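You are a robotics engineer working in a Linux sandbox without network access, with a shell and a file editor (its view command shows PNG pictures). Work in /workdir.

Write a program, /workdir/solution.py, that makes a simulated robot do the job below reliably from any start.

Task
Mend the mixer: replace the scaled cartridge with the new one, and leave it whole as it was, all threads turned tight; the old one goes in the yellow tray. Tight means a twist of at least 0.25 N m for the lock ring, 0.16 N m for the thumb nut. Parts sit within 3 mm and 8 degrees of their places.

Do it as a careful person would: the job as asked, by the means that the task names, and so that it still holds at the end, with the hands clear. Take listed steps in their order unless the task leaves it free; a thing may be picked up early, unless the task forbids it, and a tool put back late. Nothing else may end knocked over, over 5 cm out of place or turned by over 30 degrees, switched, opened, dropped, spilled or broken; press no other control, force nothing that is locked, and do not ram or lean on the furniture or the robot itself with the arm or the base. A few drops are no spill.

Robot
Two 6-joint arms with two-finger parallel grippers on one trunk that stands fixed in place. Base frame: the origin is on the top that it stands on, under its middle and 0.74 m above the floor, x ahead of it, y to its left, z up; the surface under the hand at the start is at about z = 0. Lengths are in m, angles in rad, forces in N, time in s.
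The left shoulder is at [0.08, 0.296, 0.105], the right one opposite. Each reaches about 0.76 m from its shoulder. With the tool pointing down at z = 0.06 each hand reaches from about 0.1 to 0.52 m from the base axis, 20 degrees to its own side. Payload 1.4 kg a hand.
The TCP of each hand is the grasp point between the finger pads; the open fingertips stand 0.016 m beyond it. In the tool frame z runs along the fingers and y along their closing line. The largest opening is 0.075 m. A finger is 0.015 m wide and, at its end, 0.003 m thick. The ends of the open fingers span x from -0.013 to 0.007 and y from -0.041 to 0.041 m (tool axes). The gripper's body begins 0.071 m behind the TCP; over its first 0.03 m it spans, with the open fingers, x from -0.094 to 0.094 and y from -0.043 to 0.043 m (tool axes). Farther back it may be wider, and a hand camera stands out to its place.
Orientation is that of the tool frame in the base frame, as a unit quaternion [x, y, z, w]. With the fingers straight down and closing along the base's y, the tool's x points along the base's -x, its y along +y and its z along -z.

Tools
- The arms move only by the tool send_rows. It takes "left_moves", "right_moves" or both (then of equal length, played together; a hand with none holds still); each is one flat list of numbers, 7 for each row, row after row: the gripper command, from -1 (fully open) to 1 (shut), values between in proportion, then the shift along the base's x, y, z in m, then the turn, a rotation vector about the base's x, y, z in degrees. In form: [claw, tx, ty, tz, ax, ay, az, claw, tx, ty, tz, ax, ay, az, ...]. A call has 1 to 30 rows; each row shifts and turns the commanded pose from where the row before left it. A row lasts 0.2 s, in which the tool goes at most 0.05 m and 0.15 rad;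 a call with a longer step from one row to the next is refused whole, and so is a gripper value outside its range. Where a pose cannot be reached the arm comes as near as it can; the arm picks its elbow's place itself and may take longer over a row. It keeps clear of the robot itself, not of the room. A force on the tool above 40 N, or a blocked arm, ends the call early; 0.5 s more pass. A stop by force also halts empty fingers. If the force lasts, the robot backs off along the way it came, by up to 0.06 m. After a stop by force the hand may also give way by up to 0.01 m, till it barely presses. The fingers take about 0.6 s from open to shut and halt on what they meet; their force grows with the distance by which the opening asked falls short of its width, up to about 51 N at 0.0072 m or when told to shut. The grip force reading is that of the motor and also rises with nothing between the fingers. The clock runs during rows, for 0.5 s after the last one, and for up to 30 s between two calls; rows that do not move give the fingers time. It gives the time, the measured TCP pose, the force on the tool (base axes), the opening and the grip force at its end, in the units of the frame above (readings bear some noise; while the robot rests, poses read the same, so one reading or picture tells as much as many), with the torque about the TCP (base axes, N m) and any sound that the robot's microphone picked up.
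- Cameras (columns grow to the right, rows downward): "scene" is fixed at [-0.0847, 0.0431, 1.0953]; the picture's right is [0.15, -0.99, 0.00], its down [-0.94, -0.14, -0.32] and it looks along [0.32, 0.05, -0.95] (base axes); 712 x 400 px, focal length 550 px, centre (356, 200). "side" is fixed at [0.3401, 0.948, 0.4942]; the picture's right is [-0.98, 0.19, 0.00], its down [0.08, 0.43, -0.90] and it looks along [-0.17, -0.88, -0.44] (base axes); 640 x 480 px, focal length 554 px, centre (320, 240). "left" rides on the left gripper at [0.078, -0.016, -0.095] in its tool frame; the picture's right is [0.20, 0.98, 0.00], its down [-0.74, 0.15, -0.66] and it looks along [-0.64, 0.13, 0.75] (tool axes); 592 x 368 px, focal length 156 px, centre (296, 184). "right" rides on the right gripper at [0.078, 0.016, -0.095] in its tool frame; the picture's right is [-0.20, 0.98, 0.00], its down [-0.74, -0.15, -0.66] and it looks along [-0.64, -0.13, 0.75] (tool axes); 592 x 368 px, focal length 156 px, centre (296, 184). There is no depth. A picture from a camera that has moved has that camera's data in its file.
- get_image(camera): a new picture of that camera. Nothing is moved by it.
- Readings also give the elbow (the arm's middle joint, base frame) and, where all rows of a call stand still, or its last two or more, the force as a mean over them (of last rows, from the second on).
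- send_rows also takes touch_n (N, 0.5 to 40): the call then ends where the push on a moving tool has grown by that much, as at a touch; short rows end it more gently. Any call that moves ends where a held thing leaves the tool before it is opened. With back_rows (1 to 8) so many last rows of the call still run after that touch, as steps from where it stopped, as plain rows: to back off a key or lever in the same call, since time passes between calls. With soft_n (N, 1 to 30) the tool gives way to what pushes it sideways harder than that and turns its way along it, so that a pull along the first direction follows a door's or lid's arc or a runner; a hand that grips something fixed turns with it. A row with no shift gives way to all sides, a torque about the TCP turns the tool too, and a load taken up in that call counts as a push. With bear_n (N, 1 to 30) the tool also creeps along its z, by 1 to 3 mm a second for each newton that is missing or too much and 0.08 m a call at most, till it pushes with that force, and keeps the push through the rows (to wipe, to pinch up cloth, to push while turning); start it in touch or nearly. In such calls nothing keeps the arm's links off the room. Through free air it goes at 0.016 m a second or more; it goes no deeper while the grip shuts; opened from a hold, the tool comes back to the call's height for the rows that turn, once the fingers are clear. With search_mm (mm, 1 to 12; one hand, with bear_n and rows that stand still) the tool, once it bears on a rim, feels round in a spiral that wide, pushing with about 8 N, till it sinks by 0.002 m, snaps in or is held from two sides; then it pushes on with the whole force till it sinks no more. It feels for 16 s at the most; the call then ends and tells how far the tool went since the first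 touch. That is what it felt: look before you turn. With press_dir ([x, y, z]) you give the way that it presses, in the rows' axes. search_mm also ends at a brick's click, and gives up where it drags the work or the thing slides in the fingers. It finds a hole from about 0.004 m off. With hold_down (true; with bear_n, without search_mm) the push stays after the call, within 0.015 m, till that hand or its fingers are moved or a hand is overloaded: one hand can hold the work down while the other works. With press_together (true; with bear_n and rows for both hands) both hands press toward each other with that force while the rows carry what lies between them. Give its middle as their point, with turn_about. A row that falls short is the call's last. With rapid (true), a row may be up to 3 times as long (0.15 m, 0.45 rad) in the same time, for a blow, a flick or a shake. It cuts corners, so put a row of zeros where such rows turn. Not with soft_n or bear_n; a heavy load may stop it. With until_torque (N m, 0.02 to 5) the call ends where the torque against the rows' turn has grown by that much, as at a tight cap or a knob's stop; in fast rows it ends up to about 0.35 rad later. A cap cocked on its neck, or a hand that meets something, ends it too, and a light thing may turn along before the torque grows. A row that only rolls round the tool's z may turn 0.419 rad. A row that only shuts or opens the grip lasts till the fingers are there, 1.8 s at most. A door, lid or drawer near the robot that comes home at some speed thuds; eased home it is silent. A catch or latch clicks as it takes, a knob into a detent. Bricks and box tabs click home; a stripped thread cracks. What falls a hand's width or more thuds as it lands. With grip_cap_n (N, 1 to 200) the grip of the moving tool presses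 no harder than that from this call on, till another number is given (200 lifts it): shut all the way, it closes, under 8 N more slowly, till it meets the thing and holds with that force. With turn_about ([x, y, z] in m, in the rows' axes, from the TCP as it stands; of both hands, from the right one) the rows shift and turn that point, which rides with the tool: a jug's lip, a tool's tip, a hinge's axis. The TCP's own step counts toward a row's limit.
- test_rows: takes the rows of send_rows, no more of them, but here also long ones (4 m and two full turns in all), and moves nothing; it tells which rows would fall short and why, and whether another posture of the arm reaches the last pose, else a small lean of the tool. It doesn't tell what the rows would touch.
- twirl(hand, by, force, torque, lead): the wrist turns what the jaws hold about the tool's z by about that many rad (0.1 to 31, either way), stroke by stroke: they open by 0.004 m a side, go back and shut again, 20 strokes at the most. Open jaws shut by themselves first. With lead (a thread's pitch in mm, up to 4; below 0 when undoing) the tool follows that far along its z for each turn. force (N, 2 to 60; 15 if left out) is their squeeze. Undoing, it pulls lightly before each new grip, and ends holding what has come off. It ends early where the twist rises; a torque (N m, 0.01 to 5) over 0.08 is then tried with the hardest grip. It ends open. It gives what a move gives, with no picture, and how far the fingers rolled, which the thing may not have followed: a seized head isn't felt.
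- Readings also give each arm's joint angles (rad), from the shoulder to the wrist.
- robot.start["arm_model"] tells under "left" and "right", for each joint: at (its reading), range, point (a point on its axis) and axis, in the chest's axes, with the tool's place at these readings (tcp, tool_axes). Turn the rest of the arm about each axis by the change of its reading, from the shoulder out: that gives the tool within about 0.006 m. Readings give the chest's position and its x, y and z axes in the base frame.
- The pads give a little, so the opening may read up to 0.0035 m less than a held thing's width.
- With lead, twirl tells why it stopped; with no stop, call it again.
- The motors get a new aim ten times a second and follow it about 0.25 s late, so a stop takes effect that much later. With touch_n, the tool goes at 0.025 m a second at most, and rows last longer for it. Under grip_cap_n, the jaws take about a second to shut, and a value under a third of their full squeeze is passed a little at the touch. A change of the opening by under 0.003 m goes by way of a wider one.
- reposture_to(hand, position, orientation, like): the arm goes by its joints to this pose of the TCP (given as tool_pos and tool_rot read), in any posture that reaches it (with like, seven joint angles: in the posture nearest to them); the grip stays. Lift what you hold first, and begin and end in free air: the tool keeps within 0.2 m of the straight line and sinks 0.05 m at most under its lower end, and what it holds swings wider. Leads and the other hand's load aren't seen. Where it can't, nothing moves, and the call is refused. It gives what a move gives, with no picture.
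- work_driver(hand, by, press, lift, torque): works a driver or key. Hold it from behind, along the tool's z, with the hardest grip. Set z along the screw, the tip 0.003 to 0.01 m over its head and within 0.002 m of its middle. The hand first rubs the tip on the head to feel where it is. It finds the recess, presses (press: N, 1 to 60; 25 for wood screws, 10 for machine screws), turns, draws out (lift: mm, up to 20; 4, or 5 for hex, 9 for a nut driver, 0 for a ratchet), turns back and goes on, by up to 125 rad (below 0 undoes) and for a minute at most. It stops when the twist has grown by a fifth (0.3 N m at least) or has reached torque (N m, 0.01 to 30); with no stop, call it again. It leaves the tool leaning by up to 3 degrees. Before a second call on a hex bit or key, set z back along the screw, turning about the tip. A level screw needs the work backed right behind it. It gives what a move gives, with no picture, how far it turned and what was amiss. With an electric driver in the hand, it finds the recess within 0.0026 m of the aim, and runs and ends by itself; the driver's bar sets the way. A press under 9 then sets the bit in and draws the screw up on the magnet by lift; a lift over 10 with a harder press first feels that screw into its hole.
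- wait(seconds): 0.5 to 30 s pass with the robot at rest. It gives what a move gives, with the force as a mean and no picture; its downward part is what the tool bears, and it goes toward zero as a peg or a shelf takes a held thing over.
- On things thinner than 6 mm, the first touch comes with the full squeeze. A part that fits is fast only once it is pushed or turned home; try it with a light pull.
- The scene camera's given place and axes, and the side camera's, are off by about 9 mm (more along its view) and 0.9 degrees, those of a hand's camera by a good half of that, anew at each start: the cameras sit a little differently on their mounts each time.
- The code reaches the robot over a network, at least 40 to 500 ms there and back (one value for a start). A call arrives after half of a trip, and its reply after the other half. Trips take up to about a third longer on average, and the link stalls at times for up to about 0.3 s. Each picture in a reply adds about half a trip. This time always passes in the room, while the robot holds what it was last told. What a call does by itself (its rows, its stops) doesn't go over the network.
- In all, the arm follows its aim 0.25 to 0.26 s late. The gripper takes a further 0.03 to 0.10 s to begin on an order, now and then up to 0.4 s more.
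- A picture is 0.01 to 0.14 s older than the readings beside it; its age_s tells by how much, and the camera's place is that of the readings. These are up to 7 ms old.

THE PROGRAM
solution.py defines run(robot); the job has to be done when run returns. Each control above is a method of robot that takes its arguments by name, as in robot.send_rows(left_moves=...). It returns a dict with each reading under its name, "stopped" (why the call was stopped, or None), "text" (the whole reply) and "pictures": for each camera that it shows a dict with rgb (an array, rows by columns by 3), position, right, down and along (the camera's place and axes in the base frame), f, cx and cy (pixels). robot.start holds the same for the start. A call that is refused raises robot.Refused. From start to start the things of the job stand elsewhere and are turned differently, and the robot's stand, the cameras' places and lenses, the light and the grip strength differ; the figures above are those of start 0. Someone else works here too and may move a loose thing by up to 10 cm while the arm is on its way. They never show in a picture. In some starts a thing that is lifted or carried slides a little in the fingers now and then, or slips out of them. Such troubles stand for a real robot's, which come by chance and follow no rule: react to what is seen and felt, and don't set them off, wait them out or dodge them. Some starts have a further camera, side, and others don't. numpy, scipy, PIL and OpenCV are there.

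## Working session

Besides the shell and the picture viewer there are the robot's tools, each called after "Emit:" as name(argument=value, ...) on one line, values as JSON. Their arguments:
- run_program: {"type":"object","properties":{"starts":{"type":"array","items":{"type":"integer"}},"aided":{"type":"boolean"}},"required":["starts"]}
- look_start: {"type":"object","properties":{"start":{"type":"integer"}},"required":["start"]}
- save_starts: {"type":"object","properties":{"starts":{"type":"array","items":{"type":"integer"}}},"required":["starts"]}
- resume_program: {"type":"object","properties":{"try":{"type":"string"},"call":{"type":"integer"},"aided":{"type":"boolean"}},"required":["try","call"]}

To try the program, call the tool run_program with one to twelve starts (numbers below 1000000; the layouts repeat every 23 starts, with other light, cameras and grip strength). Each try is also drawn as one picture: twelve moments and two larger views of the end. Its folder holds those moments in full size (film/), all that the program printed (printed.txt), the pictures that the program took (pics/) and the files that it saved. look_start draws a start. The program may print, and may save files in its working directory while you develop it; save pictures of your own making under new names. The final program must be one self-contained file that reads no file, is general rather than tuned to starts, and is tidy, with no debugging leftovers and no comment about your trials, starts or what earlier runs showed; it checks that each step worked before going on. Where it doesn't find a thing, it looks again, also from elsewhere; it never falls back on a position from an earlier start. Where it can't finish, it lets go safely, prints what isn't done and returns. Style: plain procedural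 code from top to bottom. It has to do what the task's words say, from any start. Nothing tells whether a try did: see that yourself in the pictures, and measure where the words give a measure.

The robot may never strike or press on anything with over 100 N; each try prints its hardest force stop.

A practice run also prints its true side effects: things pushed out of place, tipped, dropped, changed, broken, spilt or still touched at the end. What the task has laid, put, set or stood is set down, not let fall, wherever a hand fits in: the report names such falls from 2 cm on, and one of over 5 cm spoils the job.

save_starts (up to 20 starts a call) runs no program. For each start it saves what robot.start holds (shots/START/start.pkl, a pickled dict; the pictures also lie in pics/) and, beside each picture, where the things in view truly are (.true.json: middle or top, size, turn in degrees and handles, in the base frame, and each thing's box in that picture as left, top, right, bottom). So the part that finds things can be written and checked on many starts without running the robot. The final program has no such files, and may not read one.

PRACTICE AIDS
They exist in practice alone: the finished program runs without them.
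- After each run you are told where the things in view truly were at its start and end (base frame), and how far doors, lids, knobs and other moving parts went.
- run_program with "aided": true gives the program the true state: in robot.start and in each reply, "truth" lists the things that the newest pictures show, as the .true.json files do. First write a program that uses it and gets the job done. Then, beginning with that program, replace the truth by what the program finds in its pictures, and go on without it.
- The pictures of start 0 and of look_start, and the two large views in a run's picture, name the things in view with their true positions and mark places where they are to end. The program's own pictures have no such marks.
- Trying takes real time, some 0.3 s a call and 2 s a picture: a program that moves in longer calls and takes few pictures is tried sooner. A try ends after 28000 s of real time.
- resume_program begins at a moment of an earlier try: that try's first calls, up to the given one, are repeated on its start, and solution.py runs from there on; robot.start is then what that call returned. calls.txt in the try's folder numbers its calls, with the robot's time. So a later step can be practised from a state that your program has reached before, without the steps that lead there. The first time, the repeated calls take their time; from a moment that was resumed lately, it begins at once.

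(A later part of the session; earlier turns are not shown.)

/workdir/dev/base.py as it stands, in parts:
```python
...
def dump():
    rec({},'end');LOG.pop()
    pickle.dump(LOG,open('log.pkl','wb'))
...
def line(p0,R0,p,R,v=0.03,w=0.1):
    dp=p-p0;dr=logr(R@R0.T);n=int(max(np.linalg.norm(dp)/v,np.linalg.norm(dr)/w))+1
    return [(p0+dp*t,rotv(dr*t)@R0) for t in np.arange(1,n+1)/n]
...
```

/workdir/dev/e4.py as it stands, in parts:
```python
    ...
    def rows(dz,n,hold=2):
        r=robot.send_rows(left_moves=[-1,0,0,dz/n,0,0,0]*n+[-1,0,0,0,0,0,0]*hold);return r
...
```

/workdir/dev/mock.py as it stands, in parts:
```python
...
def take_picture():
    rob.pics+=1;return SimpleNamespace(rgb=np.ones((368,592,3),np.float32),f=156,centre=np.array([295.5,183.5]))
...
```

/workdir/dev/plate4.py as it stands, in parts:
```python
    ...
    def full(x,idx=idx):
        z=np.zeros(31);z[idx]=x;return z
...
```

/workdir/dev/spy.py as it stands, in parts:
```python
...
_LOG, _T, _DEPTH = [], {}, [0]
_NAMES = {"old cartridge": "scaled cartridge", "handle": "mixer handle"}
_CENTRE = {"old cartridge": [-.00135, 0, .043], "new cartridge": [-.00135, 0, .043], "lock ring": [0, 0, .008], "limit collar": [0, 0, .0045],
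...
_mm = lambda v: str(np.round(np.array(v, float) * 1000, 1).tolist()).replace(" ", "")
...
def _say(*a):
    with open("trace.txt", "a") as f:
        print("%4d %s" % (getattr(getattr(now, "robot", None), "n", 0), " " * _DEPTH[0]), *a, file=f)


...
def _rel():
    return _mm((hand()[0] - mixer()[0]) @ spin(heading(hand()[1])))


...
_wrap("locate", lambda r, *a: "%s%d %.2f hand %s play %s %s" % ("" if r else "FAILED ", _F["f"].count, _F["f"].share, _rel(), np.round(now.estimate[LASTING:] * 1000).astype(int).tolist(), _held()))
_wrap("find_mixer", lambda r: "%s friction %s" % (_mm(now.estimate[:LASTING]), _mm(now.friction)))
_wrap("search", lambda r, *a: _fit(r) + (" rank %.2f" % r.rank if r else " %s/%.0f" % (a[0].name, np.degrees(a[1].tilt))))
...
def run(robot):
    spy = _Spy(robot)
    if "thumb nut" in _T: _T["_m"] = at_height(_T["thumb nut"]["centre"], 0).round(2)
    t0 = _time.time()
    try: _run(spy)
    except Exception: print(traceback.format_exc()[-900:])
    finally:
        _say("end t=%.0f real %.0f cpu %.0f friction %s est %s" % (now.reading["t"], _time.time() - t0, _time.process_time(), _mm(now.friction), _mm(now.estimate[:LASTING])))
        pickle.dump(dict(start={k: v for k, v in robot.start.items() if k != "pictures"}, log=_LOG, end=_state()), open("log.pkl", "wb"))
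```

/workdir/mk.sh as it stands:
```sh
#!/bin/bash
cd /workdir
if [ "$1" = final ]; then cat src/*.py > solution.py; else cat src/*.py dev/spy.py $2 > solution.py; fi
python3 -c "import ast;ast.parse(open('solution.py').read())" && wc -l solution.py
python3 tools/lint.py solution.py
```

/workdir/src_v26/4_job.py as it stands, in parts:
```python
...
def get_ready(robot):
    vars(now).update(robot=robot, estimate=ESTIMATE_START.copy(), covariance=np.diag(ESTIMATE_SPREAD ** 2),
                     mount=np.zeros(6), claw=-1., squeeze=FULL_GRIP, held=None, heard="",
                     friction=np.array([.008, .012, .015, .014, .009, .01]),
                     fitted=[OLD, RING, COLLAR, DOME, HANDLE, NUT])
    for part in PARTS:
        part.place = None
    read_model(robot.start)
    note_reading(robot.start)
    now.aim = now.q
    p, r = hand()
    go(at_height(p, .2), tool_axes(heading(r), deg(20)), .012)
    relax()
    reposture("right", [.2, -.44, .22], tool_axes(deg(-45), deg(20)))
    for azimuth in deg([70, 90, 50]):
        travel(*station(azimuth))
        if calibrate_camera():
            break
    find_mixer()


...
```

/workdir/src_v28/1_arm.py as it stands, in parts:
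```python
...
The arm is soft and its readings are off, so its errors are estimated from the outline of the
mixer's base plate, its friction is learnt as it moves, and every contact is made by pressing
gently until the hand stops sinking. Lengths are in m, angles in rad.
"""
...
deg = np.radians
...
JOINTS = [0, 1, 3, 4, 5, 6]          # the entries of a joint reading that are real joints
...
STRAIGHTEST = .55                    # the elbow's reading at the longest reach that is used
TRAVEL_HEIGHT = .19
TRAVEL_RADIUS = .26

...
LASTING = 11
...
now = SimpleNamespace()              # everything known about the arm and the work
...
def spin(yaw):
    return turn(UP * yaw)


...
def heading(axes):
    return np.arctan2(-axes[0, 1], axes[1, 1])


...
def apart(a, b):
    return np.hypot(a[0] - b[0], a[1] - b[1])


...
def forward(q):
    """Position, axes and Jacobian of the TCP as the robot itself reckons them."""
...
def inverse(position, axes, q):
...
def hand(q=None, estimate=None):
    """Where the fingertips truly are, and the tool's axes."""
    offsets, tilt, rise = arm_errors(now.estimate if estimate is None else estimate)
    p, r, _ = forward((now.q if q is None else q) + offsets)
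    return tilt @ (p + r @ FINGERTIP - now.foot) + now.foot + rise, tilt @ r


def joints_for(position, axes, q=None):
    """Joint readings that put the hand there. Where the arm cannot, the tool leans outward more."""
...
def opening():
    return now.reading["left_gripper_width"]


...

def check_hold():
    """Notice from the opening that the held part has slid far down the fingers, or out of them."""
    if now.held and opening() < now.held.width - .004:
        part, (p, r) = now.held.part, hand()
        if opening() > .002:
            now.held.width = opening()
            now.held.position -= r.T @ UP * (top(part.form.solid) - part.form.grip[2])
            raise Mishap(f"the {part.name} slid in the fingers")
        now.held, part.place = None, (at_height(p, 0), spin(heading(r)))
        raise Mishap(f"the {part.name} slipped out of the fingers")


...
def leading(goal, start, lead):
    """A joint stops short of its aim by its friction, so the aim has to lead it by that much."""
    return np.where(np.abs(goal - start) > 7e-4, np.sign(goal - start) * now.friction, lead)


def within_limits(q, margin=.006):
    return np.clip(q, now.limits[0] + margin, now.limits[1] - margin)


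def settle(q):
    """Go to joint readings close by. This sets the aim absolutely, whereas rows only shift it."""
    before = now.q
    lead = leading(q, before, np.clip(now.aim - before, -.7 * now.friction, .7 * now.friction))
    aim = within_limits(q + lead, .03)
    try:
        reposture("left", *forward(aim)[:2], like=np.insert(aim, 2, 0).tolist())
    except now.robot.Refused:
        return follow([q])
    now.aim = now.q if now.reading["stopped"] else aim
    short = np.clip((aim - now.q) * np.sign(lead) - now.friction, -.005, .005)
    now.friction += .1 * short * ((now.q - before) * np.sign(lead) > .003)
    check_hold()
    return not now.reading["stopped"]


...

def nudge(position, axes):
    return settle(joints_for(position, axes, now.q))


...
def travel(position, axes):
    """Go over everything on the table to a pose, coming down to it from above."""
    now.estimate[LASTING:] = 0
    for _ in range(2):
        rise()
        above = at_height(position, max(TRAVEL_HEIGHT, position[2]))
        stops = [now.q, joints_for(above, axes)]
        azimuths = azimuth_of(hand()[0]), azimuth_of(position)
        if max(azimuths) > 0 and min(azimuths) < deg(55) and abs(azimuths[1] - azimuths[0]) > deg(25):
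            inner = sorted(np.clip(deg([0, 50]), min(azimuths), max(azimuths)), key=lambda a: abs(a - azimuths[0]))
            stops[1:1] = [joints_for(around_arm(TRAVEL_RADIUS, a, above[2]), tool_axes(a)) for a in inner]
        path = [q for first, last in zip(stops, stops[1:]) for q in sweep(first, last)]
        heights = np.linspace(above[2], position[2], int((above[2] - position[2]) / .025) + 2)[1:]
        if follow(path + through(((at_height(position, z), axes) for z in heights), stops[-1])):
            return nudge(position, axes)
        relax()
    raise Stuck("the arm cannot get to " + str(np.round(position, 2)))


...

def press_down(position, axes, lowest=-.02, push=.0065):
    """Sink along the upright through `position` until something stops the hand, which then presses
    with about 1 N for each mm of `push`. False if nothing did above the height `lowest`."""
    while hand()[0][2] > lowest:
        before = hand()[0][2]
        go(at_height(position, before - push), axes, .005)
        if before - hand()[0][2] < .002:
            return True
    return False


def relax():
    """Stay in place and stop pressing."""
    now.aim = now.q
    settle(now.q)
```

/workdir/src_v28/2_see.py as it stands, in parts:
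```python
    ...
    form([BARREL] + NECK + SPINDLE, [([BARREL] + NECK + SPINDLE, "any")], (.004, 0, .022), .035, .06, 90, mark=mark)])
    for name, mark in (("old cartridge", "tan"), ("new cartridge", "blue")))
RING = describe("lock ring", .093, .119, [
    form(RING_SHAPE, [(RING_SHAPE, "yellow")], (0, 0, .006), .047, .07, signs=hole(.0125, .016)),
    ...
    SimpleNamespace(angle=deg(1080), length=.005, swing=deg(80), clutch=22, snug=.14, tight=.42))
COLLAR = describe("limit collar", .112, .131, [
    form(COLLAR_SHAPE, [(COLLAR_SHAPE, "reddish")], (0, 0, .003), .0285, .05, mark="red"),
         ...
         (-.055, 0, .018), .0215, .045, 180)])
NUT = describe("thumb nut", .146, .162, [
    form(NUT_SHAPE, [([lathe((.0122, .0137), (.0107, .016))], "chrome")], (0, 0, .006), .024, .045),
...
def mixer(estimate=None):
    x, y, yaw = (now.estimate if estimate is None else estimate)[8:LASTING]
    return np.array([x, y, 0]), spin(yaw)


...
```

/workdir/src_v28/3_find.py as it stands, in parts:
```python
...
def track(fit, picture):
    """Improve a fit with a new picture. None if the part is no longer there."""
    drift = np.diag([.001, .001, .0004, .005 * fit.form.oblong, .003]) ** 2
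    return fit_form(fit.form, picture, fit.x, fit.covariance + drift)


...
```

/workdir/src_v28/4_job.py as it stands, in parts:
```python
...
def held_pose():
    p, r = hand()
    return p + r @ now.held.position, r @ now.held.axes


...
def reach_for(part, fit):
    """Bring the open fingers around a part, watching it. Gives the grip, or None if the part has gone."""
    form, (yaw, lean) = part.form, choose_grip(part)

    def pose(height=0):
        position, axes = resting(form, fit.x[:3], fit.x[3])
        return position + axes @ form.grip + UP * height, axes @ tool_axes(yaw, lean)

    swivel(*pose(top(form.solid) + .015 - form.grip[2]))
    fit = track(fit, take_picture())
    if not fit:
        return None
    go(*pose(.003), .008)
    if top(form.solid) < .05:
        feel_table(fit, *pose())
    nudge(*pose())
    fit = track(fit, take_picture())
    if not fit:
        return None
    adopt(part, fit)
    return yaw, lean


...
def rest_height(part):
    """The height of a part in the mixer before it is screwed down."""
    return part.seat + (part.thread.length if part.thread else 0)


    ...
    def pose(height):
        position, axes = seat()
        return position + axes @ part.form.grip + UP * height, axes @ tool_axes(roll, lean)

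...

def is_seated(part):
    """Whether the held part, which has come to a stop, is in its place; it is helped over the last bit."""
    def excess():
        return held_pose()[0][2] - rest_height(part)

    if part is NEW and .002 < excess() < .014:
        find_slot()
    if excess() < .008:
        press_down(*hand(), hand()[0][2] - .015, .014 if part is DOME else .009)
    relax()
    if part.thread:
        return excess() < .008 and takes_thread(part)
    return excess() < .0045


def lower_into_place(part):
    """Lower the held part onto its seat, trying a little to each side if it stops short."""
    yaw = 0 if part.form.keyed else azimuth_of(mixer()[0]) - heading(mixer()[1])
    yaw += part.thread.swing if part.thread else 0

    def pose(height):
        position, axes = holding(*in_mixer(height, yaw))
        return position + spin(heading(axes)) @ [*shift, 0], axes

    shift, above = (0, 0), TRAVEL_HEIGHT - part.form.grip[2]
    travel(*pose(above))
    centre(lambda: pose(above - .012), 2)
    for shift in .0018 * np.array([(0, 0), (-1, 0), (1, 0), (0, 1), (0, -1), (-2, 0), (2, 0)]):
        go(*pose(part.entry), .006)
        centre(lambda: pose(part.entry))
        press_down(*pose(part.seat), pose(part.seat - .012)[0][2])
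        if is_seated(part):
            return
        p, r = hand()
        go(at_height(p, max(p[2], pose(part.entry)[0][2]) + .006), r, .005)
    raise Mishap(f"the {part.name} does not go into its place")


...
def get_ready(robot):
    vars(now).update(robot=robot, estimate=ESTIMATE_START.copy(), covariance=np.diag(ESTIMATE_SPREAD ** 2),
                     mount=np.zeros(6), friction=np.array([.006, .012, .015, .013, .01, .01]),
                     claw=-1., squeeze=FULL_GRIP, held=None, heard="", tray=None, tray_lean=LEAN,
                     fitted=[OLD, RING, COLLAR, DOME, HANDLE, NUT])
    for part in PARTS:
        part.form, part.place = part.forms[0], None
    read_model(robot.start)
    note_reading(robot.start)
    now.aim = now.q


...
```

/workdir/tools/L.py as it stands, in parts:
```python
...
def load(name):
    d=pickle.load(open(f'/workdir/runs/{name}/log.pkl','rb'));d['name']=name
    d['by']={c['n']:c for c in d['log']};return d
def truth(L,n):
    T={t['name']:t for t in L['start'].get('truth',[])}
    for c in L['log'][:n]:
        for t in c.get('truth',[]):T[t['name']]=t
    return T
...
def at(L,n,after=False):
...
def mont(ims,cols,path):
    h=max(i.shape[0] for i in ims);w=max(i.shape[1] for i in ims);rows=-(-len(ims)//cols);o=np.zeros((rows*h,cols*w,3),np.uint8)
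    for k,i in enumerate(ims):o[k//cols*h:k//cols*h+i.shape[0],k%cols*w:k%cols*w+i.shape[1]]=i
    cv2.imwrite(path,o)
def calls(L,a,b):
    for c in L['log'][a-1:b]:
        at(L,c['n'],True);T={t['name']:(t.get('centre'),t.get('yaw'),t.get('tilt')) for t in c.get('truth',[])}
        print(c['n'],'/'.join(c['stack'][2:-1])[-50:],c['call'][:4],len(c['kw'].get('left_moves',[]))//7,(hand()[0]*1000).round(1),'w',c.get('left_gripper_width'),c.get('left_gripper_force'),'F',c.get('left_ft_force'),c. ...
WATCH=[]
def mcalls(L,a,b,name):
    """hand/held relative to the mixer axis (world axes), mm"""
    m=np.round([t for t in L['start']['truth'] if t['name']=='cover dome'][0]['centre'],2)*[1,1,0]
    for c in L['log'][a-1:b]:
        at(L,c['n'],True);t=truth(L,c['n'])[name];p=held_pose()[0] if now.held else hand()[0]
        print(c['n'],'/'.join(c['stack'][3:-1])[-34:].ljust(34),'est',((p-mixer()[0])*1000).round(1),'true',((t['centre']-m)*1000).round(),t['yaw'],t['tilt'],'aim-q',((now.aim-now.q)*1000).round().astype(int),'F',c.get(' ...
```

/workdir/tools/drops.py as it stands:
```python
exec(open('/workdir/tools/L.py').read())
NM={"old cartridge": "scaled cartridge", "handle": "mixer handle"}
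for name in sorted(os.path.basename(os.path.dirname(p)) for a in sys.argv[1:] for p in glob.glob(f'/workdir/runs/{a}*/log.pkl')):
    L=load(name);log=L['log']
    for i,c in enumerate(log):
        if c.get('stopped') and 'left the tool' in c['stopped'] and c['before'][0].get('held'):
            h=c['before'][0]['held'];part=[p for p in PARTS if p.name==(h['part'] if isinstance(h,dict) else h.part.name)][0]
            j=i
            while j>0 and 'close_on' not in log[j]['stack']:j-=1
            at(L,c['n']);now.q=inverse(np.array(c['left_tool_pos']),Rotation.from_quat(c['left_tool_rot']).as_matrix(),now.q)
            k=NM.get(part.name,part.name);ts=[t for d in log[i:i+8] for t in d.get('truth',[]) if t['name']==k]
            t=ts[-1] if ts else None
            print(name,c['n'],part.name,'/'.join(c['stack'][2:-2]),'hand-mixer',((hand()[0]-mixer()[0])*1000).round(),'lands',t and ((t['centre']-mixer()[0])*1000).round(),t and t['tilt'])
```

```bash
cd /workdir && cat > tools/plot.py <<'EOF'
import cv2,numpy as np
COL=[(0,0,255),(0,160,0),(255,0,0),(0,160,255),(200,0,200),(160,160,0),(0,0,0),(120,120,120),(80,40,160),(40,200,120),(255,140,0),(100,100,255)]
def scatter(series,title='',size=(480,360),xr=None,yr=None):
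    w,h=size;im=np.full((h,w,3),255,np.uint8);al=np.vstack([np.reshape(s,(-1,2)) for s in series])
    x0,x1=xr or (al[:,0].min(),al[:,0].max());y0,y1=yr or (al[:,1].min(),al[:,1].max())
    X=lambda x:int(40+(x-x0)/(x1-x0+1e-12)*(w-50));Y=lambda y:int(h-25-(y-y0)/(y1-y0+1e-12)*(h-45))
    def ticks(a,b):
        s=10**np.floor(np.log10((b-a)/3+1e-12));s*=[1,2,5][int(np.searchsorted([2,5],(b-a)/3/s))];return np.arange(np.ceil(a/s)*s,b+1e-9,s)
    for t in ticks(x0,x1):cv2.line(im,(X(t),20),(X(t),h-25),(220,220,220));cv2.putText(im,'%g'%round(t,6),(X(t)-10,h-8),0,.35,(0,0,0))
    for t in ticks(y0,y1):cv2.line(im,(40,Y(t)),(w-10,Y(t)),(220,220,220));cv2.putText(im,'%g'%round(t,6),(2,Y(t)+3),0,.35,(0,0,0))
    for k,s in enumerate(series):
        for x,y in np.reshape(s,(-1,2)):cv2.circle(im,(X(x),Y(y)),2,COL[k%12],-1,cv2.LINE_AA)
    cv2.putText(im,title,(45,14),0,.45,(0,0,0));return im
EOF
cat > v/fr.py <<'EOF'
exec(open('/workdir/tools/L.py').read());exec(open('/workdir/tools/plot.py').read())
A=[]
for s in (2,4,9,11,12,20):
    L=load(f'028_start{s}');D=[]
    for c in L['log'][:-1]:
        if c['call']=='reposture_to' and c['kw']['hand']=='left':
            at(L,c['n']);q0=now.q.copy();aim=np.array(c['kw']['like'])[JOINTS]
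            q1=inverse(np.array(c['left_tool_pos']),Rotation.from_quat(c['left_tool_rot']).as_matrix(),q0)
            if 'relax' in c['stack']:continue
            p=forward(q1)[0];D.append((apart(p,now.foot),aim-q1,q1-q0,q1))
    A.append(D)
pickle.dump(A,open('v/fr.pkl','wb'))
mont([scatter([[(d[0],d[1][j]*1000) for d in D if abs(d[2][j])>.001] for D in A],f'J{j+1} aim-q vs r (moved)',yr=(-35,35)) for j in range(6)],3,'v/fr.png')
EOF
python3 v/fr.py
```

```text
(no output)
```

View /workdir/v/fr.png

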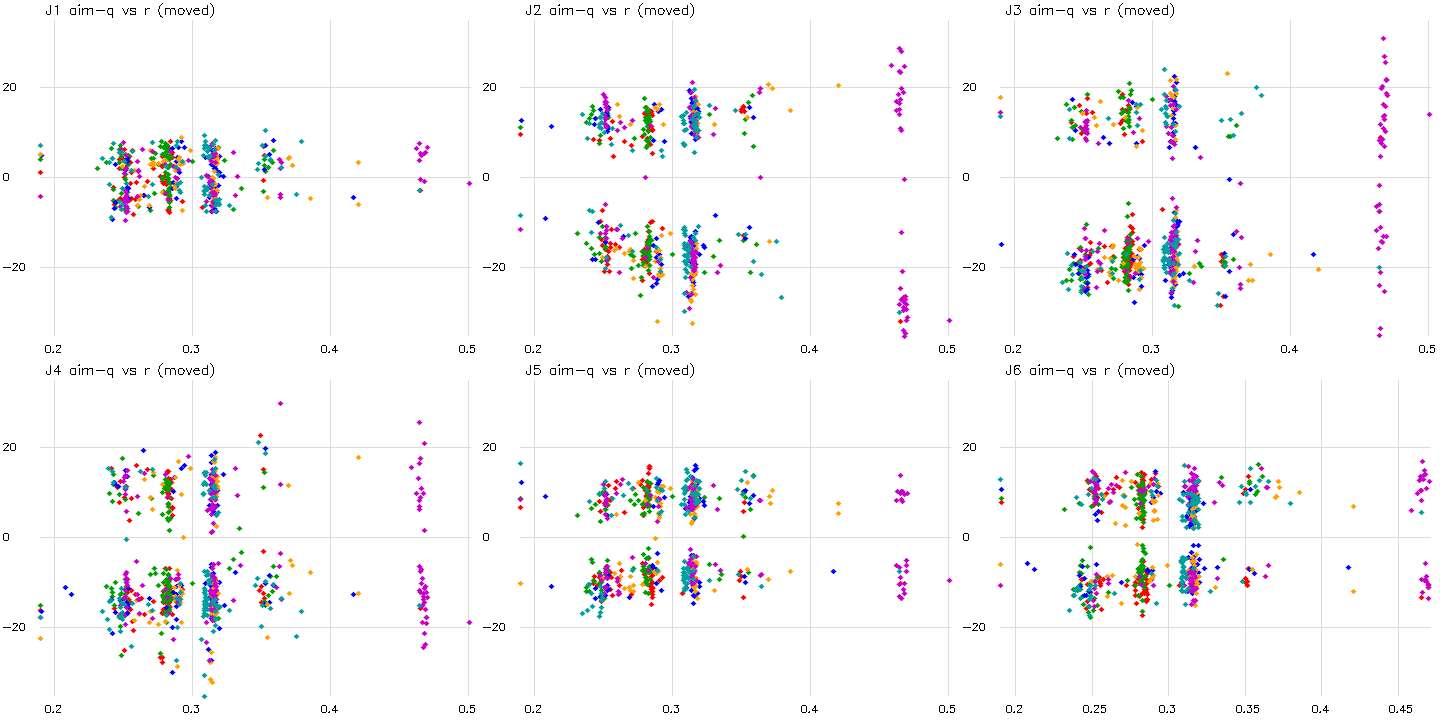

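```bash
cd /workdir && cat > tools/ins.py <<'EOF'
exec(open('/workdir/tools/L.py').read())
NM={"old cartridge": "scaled cartridge", "handle": "mixer handle"}
CEN={"new cartridge": [-.00135, 0, .043], "lock ring": [0, 0, .008], "limit collar": [0, 0, .0045],"cover dome": [0, 0, .0165], "handle": [-.032, 0, .01], "thumb nut": [0, 0, .008]}
want=sys.argv[1].split(',')
for name in sorted(os.path.basename(os.path.dirname(p)) for a in sys.argv[2:] for p in glob.glob(f'/workdir/runs/{a}*/log.pkl')):
    L=load(name);log=L['log'];m=np.round([t for t in L['start']['truth'] if t['name']=='cover dome'][0]['centre'],2)*[1,1,0]
    for i,c in enumerate(log[:-1]):
        if 'lower_into_place' in c['stack'] and 'press_down' in c['stack'] and 'is_seated' not in c['stack'] and 'press_down' not in log[i-1]['stack']:
            pn=c['before'][0]['held']['part']
            if not any(w in pn for w in want):continue
            j=i
            while 'press_down' in log[j+1]['stack'] and 'is_seated' not in log[j+1]['stack']:j+=1
            out=[]
            for k in range(i-1,j+1):
                at(L,log[k]['n'],True)
                if not now.held:break
                t=truth(L,log[k]['n'])[NM.get(pn,pn)];R=spin(heading(hand()[1]));p,ax=held_pose()
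                tr=np.array(t['centre'])-spin(deg(t['yaw']+90))@CEN[pn]-m
                out.append('%s/%s'%(((p-mixer()[0])@R*1000).round(1).tolist(),(tr@R*1000).round(1).tolist()))
            print(name[4:],pn[:6],log[i]['n'],'OK ' if log[j]['n'] and held_pose()[0][2]<rest_height(now.held.part)+.003 else 'no ',' '.join(out[:1]+out[1:][-2:]).replace(', ',','))
EOF
python3 tools/ins.py handle,nut 028
```

```text
start11 handle 546 no  [-0.5,0.0,160.8]/[1.0,1.0,160.0] [-1.9,0.2,136.4]/[-0.0,0.0,136.0] [-1.9,0.7,135.9]/[-0.0,0.0,135.0]
start11 handle 559 no  [-1.6,-0.3,160.9]/[-0.0,0.0,160.0] [-4.9,2.1,144.2]/[-3.0,2.1,143.0] [-4.4,1.5,143.6]/[-2.0,2.0,143.0]
start11 handle 571 OK  [0.5,-0.2,160.5]/[2.0,-0.0,159.0] [-1.8,-0.2,125.5]/[-0.0,0.0,126.0] [-1.9,-0.5,125.9]/[-0.0,0.0,126.0]
start11 thumb  615 OK  [0.5,0.1,160.9]/[0.4,0.9,162.0] [-0.1,-0.5,148.8]/[0.0,0.0,150.0] [1.0,-0.2,148.3]/[0.0,0.0,150.0]
start12 handle 926 OK  [0.2,0.1,160.5]/[-0.0,0.6,160.0] [-0.0,0.5,126.1]/[-0.0,-0.0,126.0] [-0.0,0.3,125.9]/[-0.0,-0.0,126.0]
start12 thumb  971 OK  [1.0,1.8,160.6]/[-0.0,2.2,162.0] [0.9,0.0,147.6]/[0.0,0.0,150.0] [1.4,0.0,147.3]/[0.0,0.0,150.0]
start2 handle 580 no  [-0.8,0.7,160.2]/[1.0,1.0,158.0] [-1.8,0.9,142.9]/[0.0,1.0,141.0] [-1.4,0.8,141.7]/[0.0,1.0,139.0]
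start2 handle 592 no  [-3.7,0.9,160.7]/[-2.0,1.0,159.0] [-1.3,-0.3,141.3]/[0.0,1.0,139.0] [-0.8,0.4,139.7]/[-0.0,0.0,137.0]
start2 handle 604 OK  [2.0,-0.3,161.8]/[4.0,-0.0,159.0] [-1.4,0.5,129.8]/[0.0,1.0,128.0] [-2.0,0.6,128.7]/[0.0,1.0,127.0]
start2 thumb  649 OK  [-0.0,0.6,161.8]/[1.4,1.4,161.0] [-0.9,-0.2,150.1]/[0.0,0.0,150.0] [-0.8,-0.1,149.2]/[0.0,0.0,150.0]
start20 handle 588 OK  [0.3,1.0,158.6]/[2.0,-0.0,158.0] [-1.8,-0.1,129.2]/[-0.0,0.0,129.0] [-0.7,1.0,127.7]/[-0.0,0.0,127.0]
start20 thumb  631 OK  [-0.4,0.7,161.0]/[-0.4,1.4,161.0] [-0.2,-0.3,149.6]/[0.0,0.0,150.0] [-0.0,-0.4,149.3]/[0.0,0.0,150.0]
start4 handle 621 OK  [-0.5,0.3,160.8]/[-0.0,0.0,160.0] [-1.5,-0.0,126.8]/[-0.0,0.0,126.0] [-1.0,0.9,126.3]/[-0.0,0.0,126.0]
start4 thumb  665 OK  [0.2,0.3,160.8]/[0.0,0.0,161.0] [0.6,0.5,149.0]/[0.0,0.0,150.0] [-0.1,0.1,148.7]/[0.0,0.0,150.0]
start9 handle 547 no  [0.3,0.3,159.4]/[-0.0,-0.0,160.0] [-2.8,1.9,143.6]/[-2.1,1.9,144.0] [-2.9,1.2,143.4]/[-2.1,1.9,144.0]
start9 handle 559 OK  [-3.6,1.1,160.9]/[-3.0,0.3,161.0] [-1.2,-0.2,125.7]/[0.0,-0.6,126.0] [-1.2,-0.4,125.4]/[0.0,-0.6,126.0]
start9 thumb  603 no  [0.3,1.4,160.8]/[-0.5,1.3,161.0] [-0.3,2.5,155.7]/[-1.0,2.7,156.0] [-0.3,2.2,154.8]/[-1.0,2.7,156.0]
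start9 thumb  618 no  [-2.3,-0.5,161.7]/[-2.7,-1.0,162.0] [-3.6,1.3,155.5]/[-3.6,1.7,156.0] [-3.6,1.2,155.2]/[-3.6,1.7,156.0]
start9 thumb  633 OK  [0.5,-0.9,161.7]/[0.9,-0.4,162.0] [-0.1,-0.7,149.2]/[0.0,0.0,150.0] [-0.2,-0.9,148.8]/[0.0,0.0,150.0]
```

```bash
cd /workdir && python3 tools/drops.py 02 2>&1 | tail -20; grep -v locate runs/028_start20/trace.txt | awk '/discard/{p=1} /put_on/{p=0} p' | cut -c1-190; cat > v/a.py <<'EOF'
exec(open('/workdir/tools/L.py').read())
L=load('028_start20');WATCH=['scaled cartridge'];calls(L,258,276)
L=load('028_start4');WATCH=['lock ring'];calls(L,380,392)
EOF
python3 v/a.py
```

```text
Traceback (most recent call last):
  File "/workdir/tools/drops.py", line 4, in <module>
    L=load(name);log=L['log']
  File "<string>", line 6, in load
TypeError: list indices must be integers or slices, not str
 249  discard old cartridge t=505
 252   see_tray [366.0,-68.0,0.0] true [0.356, -0.067, 0.013]
 262   close_on True w 0.0188 f 51 hand [0.1,-0.4,117.2]
 262   hold [17.1,0.0,43.9] HELD true-est [0.8,-0.2,2.0] yaw -1 tilt 0 age 0
 264   RAISE Mishap the old cartridge slid in the fingers
 264  recover old cartridge t=528
 265   park  t=530
 274    free_spot [391.3,440.7,0.0]
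 281    press_down True z -21.2 F [1.6, 0.9, 6.4] HELD true-est [-0.0,-5.5,22.2] yaw -28 tilt 4 age 0
 284    let_go old cartridge [0.386, 0.435, 0.043] yaw -95.0 tilt 0 age 0
 284   stand_up old cartridge t=559
 288    search old cartridge/0 n=45 share 0.61 score 0.61 x [392.7,441.1,-1.8] size -0.010 true-est [-7.4,-3.5,1.8] yaw -5 tilt 0 age 0 rank 1.32
 288    search old cartridge/90 n=38 share 0.78 score 0.78 x [382.3,435.7,-2.1] size -0.013 true-est [-39.7,-5.6,26.4] yaw -33 tilt 0 age 0 rank 1.57
 288    choose_grip [ 0. 13.] roll 5
 291    search old cartridge/0 n=112 share 0.86 score 0.86 x [393.3,439.7,-0.7] size -0.002 true-est [-7.5,-1.4,0.7] yaw -5 tilt 0 age 0 rank 1.67
 291    search old cartridge/90 n=63 share 0.65 score 0.65 x [382.8,431.9,-5.3] size -0.016 true-est [-38.2,-5.4,29.7] yaw -41 tilt 0 age 0 rank 1.50
 293    track old cartridge/0 n=105 share 0.80 score 0.80 x [392.4,438.0,1.9] size -0.015 true-est [-2.7,-5.3,-1.9] yaw -5 tilt 0 age 0
 293    track old cartridge/90 n=23 share 0.22 score 0.22 x [379.5,430.6,-3.8] size -0.029 true-est [-12.7,-32.8,28.2] yaw -41 tilt 0 age 0
 295    track old cartridge/0 n=97 share 0.76 score 0.76 x [391.0,440.6,4.6] size -0.041 true-est [-5.8,3.4,-4.6] yaw -5 tilt 0 age 0
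 295    track old cartridge/90 n=23 share 0.23 score 0.23 x [379.5,431.2,-3.6] size -0.034 true-est [-22.6,27.4,27.9] yaw -41 tilt 0 age 0
 295    inspect old cartridge/0 n=97 share 0.76 score 0.76 x [391.0,440.6,4.6] size -0.041 true-est [-5.8,3.4,-4.6] yaw -5 tilt 0 age 0
 295  discard old cartridge t=589
 299   see_tray [368.0,-64.0,0.0] true [0.356, -0.067, 0.013]
 299   pick_up old cartridge t=598
 303    search old cartridge/0 n=39 share 0.54 score 0.54 x [398.1,444.4,-4.9] size -0.026 true-est [-13.5,-4.4,4.9] yaw -5 tilt 0 age 0 rank 1.22
 303    choose_grip [20. 21.] roll -3
 306    search old cartridge/0 n=107 share 0.73 score 0.73 x [394.5,442.9,-3.0] size -0.008 true-est [-9.4,-5.0,3.0] yaw -5 tilt 0 age 0 rank 1.49
 308    track old cartridge/0 n=113 share 0.78 score 0.78 x [391.7,440.5,1.7] size -0.022 true-est [0.2,-7.0,-1.7] yaw -5 tilt 0 age 0
 310    track old cartridge/0 n=118 share 0.81 score 0.81 x [391.8,439.7,1.4] size -0.014 true-est [-5.4,3.6,-1.4] yaw -5 tilt 0 age 0
 310    inspect old cartridge/0 n=118 share 0.81 score 0.81 x [391.8,439.7,1.4] size -0.014 true-est [-5.4,3.6,-1.4] yaw -5 tilt 0 age 0
 310    choose_grip [20. 21.] roll -3
 312    track old cartridge/0 n=99 share 0.68 score 0.68 x [392.7,441.2,1.2] size -0.018 true-est [-7.1,-4.0,-1.2] yaw -5 tilt 0 age 0
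 315    track old cartridge/0 n=108 share 0.56 score 0.56 x [392.3,441.3,0.3] size -0.018 true-est [-6.8,-4.2,-0.3] yaw -5 tilt 0 age 0
 316    close_on True w 0.0184 f 51 hand [391.5,440.7,46.9]
 316    hold [15.8,0.0,43.8] HELD true-est [-5.9,-4.3,-0.3] yaw -5 tilt 0 age 0
 320   see_tray [364.0,-66.0,0.0] true [0.356, -0.067, 0.013]
 323   press_down True z 5.4 F [6.4, -5.3, 5.6] HELD true-est [-1.5,-4.2,-1.4] yaw -4 tilt 0 age 0
 326   let_go old cartridge [0.361, -0.065, 0.047] yaw -164.0 tilt 0 age 0
258 rsist/discard/take_off/grip_in_place/centre/locate get_ 0 [342.2 154.7 114.4] w None None F None None  [] ([0.338, 0.15, 0.113], -90.0, 0)
259 discard/take_off/grip_in_place/centre/nudge/settle repo 0 [342.2 153.9 114.7] w 0.0401 0.0 F [-2.4, 0.2, -3.4] [0.13, 0.06, -0.03]  [] ([0.338, 0.15, 0.113], -90.0, 0)
260 rsist/discard/take_off/grip_in_place/centre/locate get_ 0 [342.1 154.8 114.4] w None None F None None  [] ([0.338, 0.15, 0.113], -90.0, 0)
261 discard/take_off/grip_in_place/centre/nudge/settle repo 0 [342.9 153.8 114.9] w 0.0401 0.1 F [0.7, 0.0, -2.2] [0.13, 0.06, -0.05]  [] ([0.338, 0.15, 0.113], -90.0, 0)
262 iscard/take_off/grip_in_place/close_on/grip/follow send 2 [343.3 153.6 117.2] w 0.0188 51.2 F [-2.5, -0.5, 0.0] [0.01, -0.06, 0.03]  [] ([0.339, 0.149, 0.115], -90.0, 0)
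263 ersist/persist/discard/take_off/lift_off/go/follow send 6 [342.5 153.9 135.1] w 0.0188 51.1 F [-5.6, 2.2, -5.0] [-0.04, -0.12, -0.01]  [] ([0.338, 0.149, 0.133], -90.0, 0)
264 t/persist/discard/take_off/lift_off/rise/go/follow send 6 [341.2 154.5 188.5] w 0.0114 50.9 F [-6.1, 1.6, -6.3] [0.01, -0.1, 0.08]  [] ([0.337, 0.15, 0.169], -93.0, 5)
265 persist/persist/recover/lift_off/go/follow send 6 [340.8 155.9 206.4] w 0.0113 51.1 F [-5.7, 1.8, -7.3] [0.01, -0.08, 0.06]  [] ([0.335, 0.151, 0.187], -94.0, 5)
266 rsist/persist/recover/park/free_spot/travel/follow send 17 [126.9 549.2 188.7] w 0.0113 51.4 F [0.8, 1.5, 0.8] [0.05, -0.01, 0.01]  [] ([0.124, 0.542, 0.168], 7.0, 13)
267 persist/recover/park/free_spot/travel/nudge/settle repo 0 [127.2 549.8 188.6] w 0.0113 51.2 F [0.1, -4.5, -5.0] [-0.03, 0.05, 0.05]  [] ([0.124, 0.542, 0.168], 6.0, 13)
268 persist/persist/recover/park/free_spot/look get_ 0 [127.2 549.8 188.6] w None None F None None  [] ([0.125, 0.543, 0.168], 6.0, 13)
269 rsist/persist/recover/park/free_spot/travel/follow send 5 [ 37.1 557.6 190.6] w 0.0113 51.1 F [1.7, -0.2, -4.2] [0.07, 0.02, 0.05]  [] ([0.035, 0.551, 0.169], 25.0, 13)
270 persist/recover/park/free_spot/travel/nudge/settle repo 0 [ 37.  558.5 189.3] w 0.0088 51.1 F [-1.1, -5.4, -5.3] [-0.06, -0.04, -0.07]  [] ([0.034, 0.553, 0.168], 5.0, 13)
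271 persist/persist/recover/park/free_spot/look get_ 0 [ 37.  558.5 189.3] w None None F None None  [] ([0.033, 0.553, 0.167], 6.0, 13)
272 rsist/persist/recover/park/free_spot/travel/follow send 8 [210.2 514.4 187.7] w 0.0088 51.1 F [-1.9, -0.5, -3.0] [-0.01, 0.05, 0.03]  [] ([0.205, 0.51, 0.167], -35.0, 13)
273 persist/recover/park/free_spot/travel/nudge/settle repo 0 [208.9 513.6 188.2] w 0.0088 51.0 F [1.9, 5.3, 4.1] [0.07, -0.1, -0.04]  [] ([0.204, 0.509, 0.168], -35.0, 13)
274 persist/persist/recover/park/free_spot/look get_ 0 [208.9 513.6 188.2] w None None F None None  [] ([0.204, 0.509, 0.168], -35.0, 13)
275 ersist/persist/recover/park/set_down/travel/follow send 16 [386.8 439.2  94.8] w 0.0088 50.9 F [5.6, 3.1, 1.6] [0.0, 0.1, 0.08]  [] ([0.385, 0.433, 0.074], -95.0, 5)
276 /persist/recover/park/set_down/travel/nudge/settle repo 0 [389.1 438.6  94.6] w 0.0088 51.1 F [-1.5, -0.1, -3.4] [-0.07, 0.01, -0.05]  [] ([0.387, 0.434, 0.074], -95.0, 5)
380 ersist/put_on/fetch/pick_up/reach_for/nudge/settle repo 0 [378.4 462.    6.3] w 0.0704 0.0 F [-6.4, -2.7, -0.7] [0.04, -0.03, 0.0]  [] ([0.378, 0.461, 0.008], -92.0, 0)
381 persist/persist/put_on/fetch/pick_up/reach_for get_ 0 [378.4 462.    6.3] w None None F None None  [] ([0.378, 0.461, 0.008], -92.0, 0)
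382 /persist/put_on/fetch/pick_up/close_on/grip/follow send 2 [377.7 461.5   7. ] w 0.0469 53.6 F [-3.9, -1.1, 0.4] [0.0, 0.01, 0.05]  [] ([0.378, 0.461, 0.008], -92.0, 0)
383 ersist/persist/put_on/fetch/pick_up/rise/go/follow send 17 [379.9 463.2  93.7] w 0.0 41.6 F [0.9, 1.4, 2.6] [-0.02, 0.08, -0.03] stopped in row 10 (left hand): the held thing left the tool; the commanded pose is now the measured one [] ([0.373, 0.469, 0.008], -91.0, 0)
384 persist/persist/recover/let_go/relax/settle repo 0 [379.8 463.3  92. ] w 0.0 41.6 F [-3.4, -2.0, -2.6] [0.06, -0.05, -0.02]  [] ([0.373, 0.469, 0.008], -91.0, 0)
385 persist/persist/recover/let_go/grip/follow send 2 [378.9 463.5  92.1] w 0.075 0.1 F [0.3, 0.2, -0.4] [0.02, 0.04, 0.0]  [] ([0.373, 0.469, 0.008], -91.0, 0)
386 persist/persist/recover/let_go/rise/go/follow send 10 [378.8 462.6 189.5] w 0.075 0.2 F [-0.3, 1.2, -1.9] [-0.01, -0.08, -0.04]  [] ([0.373, 0.469, 0.008], -91.0, 0)
387 persist/persist/recover/stand_up/grip/follow send 2 [378.9 462.5 189.6] w 0.075 0.1 F [0.3, 1.4, -2.5] [0.01, -0.04, -0.03]  [] ([0.373, 0.469, 0.008], -91.0, 0)
388 ersist/recover/stand_up/inspect/find/travel/follow send 7 [282.4 412.4 189.2] w 0.075 0.0 F [4.3, 3.0, 4.8] [0.04, 0.1, 0.08]  [] ([0.373, 0.469, 0.008], -91.0, 0)
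389 /recover/stand_up/inspect/find/travel/nudge/settle repo 0 [281.7 413.6 188.7] w 0.075 0.1 F [-3.6, -2.2, -3.8] [0.06, -0.01, 0.07]  [] ([0.373, 0.469, 0.008], -91.0, 0)
390 persist/persist/recover/stand_up/inspect/find get_ 0 [281.7 413.6 188.7] w None None F None None  [] ([0.373, 0.469, 0.008], -91.0, 0)
391 ist/persist/recover/stand_up/inspect/travel/follow send 10 [374.7 472.8  68.1] w 0.075 0.1 F [0.2, -1.6, 2.8] [-0.07, 0.09, 0.04]  [] ([0.373, 0.469, 0.008], -91.0, 0)
392 rsist/recover/stand_up/inspect/travel/nudge/settle repo 0 [376.9 473.1  68.3] w 0.075 0.1 F [-6.5, -3.2, -2.6] [-0.04, 0.08, -0.09]  [] ([0.373, 0.469, 0.008], -91.0, 0)
```

```bash
cd /workdir && python3 tools/drops.py 024 025 028 2>&1 | tail -20
```

```text
024_start20 111 thumb nut mend/park/free_spot/travel hand-mixer [-215.  398.  193.] lands [-148.  372.    8.] 0
025_start10 373 lock ring mend/put_on/pick_up/rise/go hand-mixer [-94. 418. 119.] lands [-82. 424.   8.] 0
025_start10 566 handle mend/put_on/pick_up/rise/go hand-mixer [-297.  404.  143.] lands [-325.  332.   10.] 180
025_start7 332 lock ring mend/put_on/pick_up/rise/go hand-mixer [-74. 479.  82.] lands [-72. 479.   8.] 0
028_start4 383 lock ring persist/persist/put_on/fetch/pick_up/rise/go hand-mixer [ 37. 211.  94.] lands [ 30. 216.   8.] 0
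```

```bash
cd /workdir && cat > v/a.py <<'EOF'
import pickle,numpy as np
np.set_printoptions(precision=1,suppress=True,linewidth=200)
A=pickle.load(open('v/fr.pkl','rb'))
for D in A:
    r=np.array([d[0] for d in D]);e=np.array([d[1] for d in D])*1000;m=np.array([d[2] for d in D])*1000
    P=[np.median(e[(m[:,j]>1)&(r<.4),j]) for j in range(6)];N=[np.median(e[(m[:,j]<-1)&(r<.4),j]) for j in range(6)]
    S=[np.std(e[(m[:,j]<-1)&(r<.4),j]) for j in range(6)]
    print('half',(np.array(P)-N)/2,'mid',(np.array(P)+N)/2,'sd',np.array(S))
D=sum(A,[]);r=np.array([d[0] for d in D]);e=np.array([d[1] for d in D])*1000;m=np.array([d[2] for d in D])*1000
for a,b in ((.15,.26),(.26,.3),(.3,.33),(.33,.4),(.4,.6)):
    k=(r>a)&(r<b);print(a,b,np.array([[np.median(e[k&(m[:,j]*s>1),j]) for s in (1,-1)] for j in range(4)]).ravel())
EOF
python3 v/a.py
```

```text
half [ 4.2 12.8 14.9 12.4  9.  10.5] mid [-0.1 -2.4 -2.9 -1.5  0.2  0.1] sd [3.2 7.2 5.  4.2 8.9 5.5]
half [ 3.6 14.7 15.9 10.8  8.1  8.8] mid [ 0.4 -2.4 -3.1 -1.1  0.3 -0.2] sd [3.4 3.  5.1 4.9 4.9 4.2]
half [ 3.4 15.1 15.6 12.1  9.6  7.2] mid [ 0.1 -1.9 -2.9 -0.6 -0.6 -0.2] sd [3.2 5.8 4.7 5.9 7.3 5.6]
half [ 3.4 16.  15.3 12.6  8.6  8. ] mid [ 0.1 -2.6 -3.7 -1.1  0.  -0.9] sd [ 2.8 10.2  6.   5.9  6.   2.3]
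half [ 3.7 15.  12.5 10.8  8.2 10.6] mid [-0.4 -2.6 -2.4 -1.1  0.2  0.4] sd [2.  9.1 5.9 6.7 5.1 7. ]
half [ 4.3 13.3 14.7 13.1  9.8  9.5] mid [ 0.9 -1.9 -2.4 -1.8  0.8 -0.9] sd [4.1 7.  6.9 4.8 6.4 3.3]
0.15 0.26 [  3.5  -4.7  12.3 -14.6  11.  -19.7  11.4 -14.4]
0.26 0.3 [  4.   -2.9  11.3 -17.1  12.7 -18.   10.5 -13.3]
0.3 0.33 [  4.3  -3.4  12.1 -17.7  11.8 -16.2  10.1 -13. ]
0.33 0.4 [  3.9  -3.8  14.8 -14.2   9.3 -19.2  15.2 -11. ]
0.4 0.6 [  5.4  -2.8  17.  -28.2  13.6 -14.3  10.3 -13.3]
```

```bash
cd /workdir && python3 - <<'EOF'
s=open('src/1_arm.py').read()
s=s.replace('''mixer's base plate, its friction is learnt as it moves, and every contact is made by pressing
gently until the hand stops sinking.''','''mixer's base plate, its aim leads it by the joints' friction, and every contact is made by pressing
gently until the hand stops sinking.''')
s=s.replace('''TRAVEL_HEIGHT = .19
''','''FRICTION = np.array([.004, .0145, .015, .012, .009, .009])   # how far each joint stops short of its aim
SAG = np.array([0, .0023, .003, .0012, 0, 0])                # and how far it hangs
TRAVEL_HEIGHT = .19
''')
s=s.replace('''    """A joint stops short of its aim by its friction, so the aim has to lead it by that much."""
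    return np.where(np.abs(goal - start) > 7e-4, np.sign(goal - start) * now.friction, lead)
''','''    """How far the aim has to lead each joint that is to move. The shoulder's load grows with the reach."""
    load = np.r_[1, apart(forward(goal)[0], now.foot) / .3, 1, 1, 1, 1]
    return np.where(np.abs(goal - start) > 7e-4, (np.sign(goal - start) * FRICTION - SAG) * load, lead)
''')
s=s.replace('''    before = now.q
    lead = leading(q, before, np.clip(now.aim - before, -.7 * now.friction, .7 * now.friction))
    aim = within_limits(q + lead, .03)
''','''    aim = within_limits(q + leading(q, now.q, np.clip(now.aim - now.q, -.7 * FRICTION, .7 * FRICTION)), .03)
''')
s=s.replace('''    short = np.clip((aim - now.q) * np.sign(lead) - now.friction, -.005, .005)
    now.friction += .1 * short * ((now.q - before) * np.sign(lead) > .003)
''','')
s=s.replace('''def nudge(position, axes):
    return settle(joints_for(position, axes, now.q))
''','''def nudge(position, axes, tries=1):
    for _ in range(tries):
        settle(joints_for(position, axes, now.q))
        if np.linalg.norm(hand()[0] - position) < .002:
            break
''')
s=s.replace("            return nudge(position, axes)\n        relax()","            return nudge(position, axes)\n        relax()")
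s=s.replace('''    check_hold()
    return not now.reading["stopped"]


def follow''','''    check_hold()


def follow''')
s=s.replace('''    except now.robot.Refused:
        return follow([q])
    now.aim = now.q if''','''    except now.robot.Refused:
        follow([q])
        return
    now.aim = now.q if''')
open('src/1_arm.py','w').write(s)
s=open('src/4_job.py').read()
s=s.replace('''                     mount=np.zeros(6), friction=np.array([.006, .012, .015, .013, .01, .01]),
                     claw=-1., squeeze''','''                     mount=np.zeros(6), claw=-1., squeeze''')
s=s.replace('''    nudge(*pose())
    fit = track(fit, take_picture())''','''    nudge(*pose(), 3)
    fit = track(fit, take_picture())''')
open('src/4_job.py','w').write(s)
s=open('dev/spy.py').read()
s=s.replace('''"%s friction %s" % (_mm(now.estimate[:LASTING]), _mm(now.friction))''','''_mm(now.estimate[:LASTING])''').replace(' friction %s est',' est').replace('_mm(now.friction), ','')
open('dev/spy.py','w').write(s)
s=open('dev/mock.py').read()
s=s.replace('now.friction','FRICTION')
open('dev/mock.py','w').write(s)
EOF
grep -n "nudge(\|settle(" src/*.py; grep -n "mount=np.zeros" -A2 src/4_job.py
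cat > dev/x3.py <<'EOF'


# ---- experiment: forced slip-outs
import random as _random
_X = dict(left=None, done=set(), step=None)
_P = .75
_hold0 = hold
def hold(part, *a):
    _hold0(part, *a)
    _X["left"] = None
    if _X["step"] not in _X["done"]:
        _X["done"].add(_X["step"])
        if _X["rng"].random() < _P and _X["step"][0] != "straighten":
            _X["left"] = _X["rng"].randint(5, 26)
_persist0 = persist
def persist(step, part):
    _X["step"] = step.__name__, part.name
    return _persist0(step, part)
_send0 = send
def send(rows, **options):
    if _X["left"] is not None and now.held:
        if _X["left"] < len(rows) - 1:
            k, _X["left"] = _X["left"], None
            claw = 1 - 2 * min(opening() + .009, .075) / .075
            rest = (list(rows[k:k + 2]) + [[0] * 7] * 2)[:3]
            _say("FORCED DROP", now.held.part.name, "row", k)
            print("FORCED", now.robot.n, now.held.part.name, end=" ")
            _send0(list(rows[:k]) + [[claw] + list(r[1:]) for r in rest[:2]] + [[claw] + [0] * 6] + [[1] + [0] * 6] * 3)
            now.aim = now.q
            _say("   at", _rel(), _mm(hand()[0]), opening())
            return False
        _X["left"] -= len(rows) - 1
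    return _send0(rows, **options)
_run0 = run
def run(robot):
    _X["rng"] = _random.Random(int(1e6 * sum(robot.start["left_tool_pos"])) + _SEED)
    _run0(robot)
_SEED = 1
EOF
./mk.sh dev dev/x3.py; python3 dev/mock.py 12
```

```text
src/1_arm.py:227:def settle(q):
src/1_arm.py:292:def nudge(position, axes, tries=1):
src/1_arm.py:294:        settle(joints_for(position, axes, now.q))
src/1_arm.py:324:            return nudge(position, axes)
src/1_arm.py:349:    settle(now.q)
src/4_job.py:82:    nudge(*pose(), 3)
src/4_job.py:163:        nudge(*pose())
444:                     mount=np.zeros(6), claw=-1., squeeze=FULL_GRIP, held=None, heard="", tray=None, tray_lean=LEAN,
445-                     fitted=[OLD, RING, COLLAR, DOME, HANDLE, NUT])
446-    for part in PARTS:
1671 solution.py
undefined: [] unused: []
call unused locals {'cam'}
  down thumb nut [0.19 0.55 0.  ] 63;  down handle [-0.02  0.65  0.  ] 103;  down cover dome [0.31 0.56 0.  ] 47;  down limit collar [0.09 0.58 0.  ] 83;  down lock ring [0.22 0.62 0.  ] 63;  down old cartridge [ 0.39 -0.09  0.  ] -22; grip [-50.  13.]; grip [20. 13.];The mixer is mended.
12 calls 600 pics 141 t 1022
```

```bash
cd /workdir && sed -i 's/^_P = .75/_P = .6/' dev/x3.py && ./mk.sh dev dev/x3.py
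```

```text
1671 solution.py
undefined: [] unused: []
call unused locals {'cam'}
```

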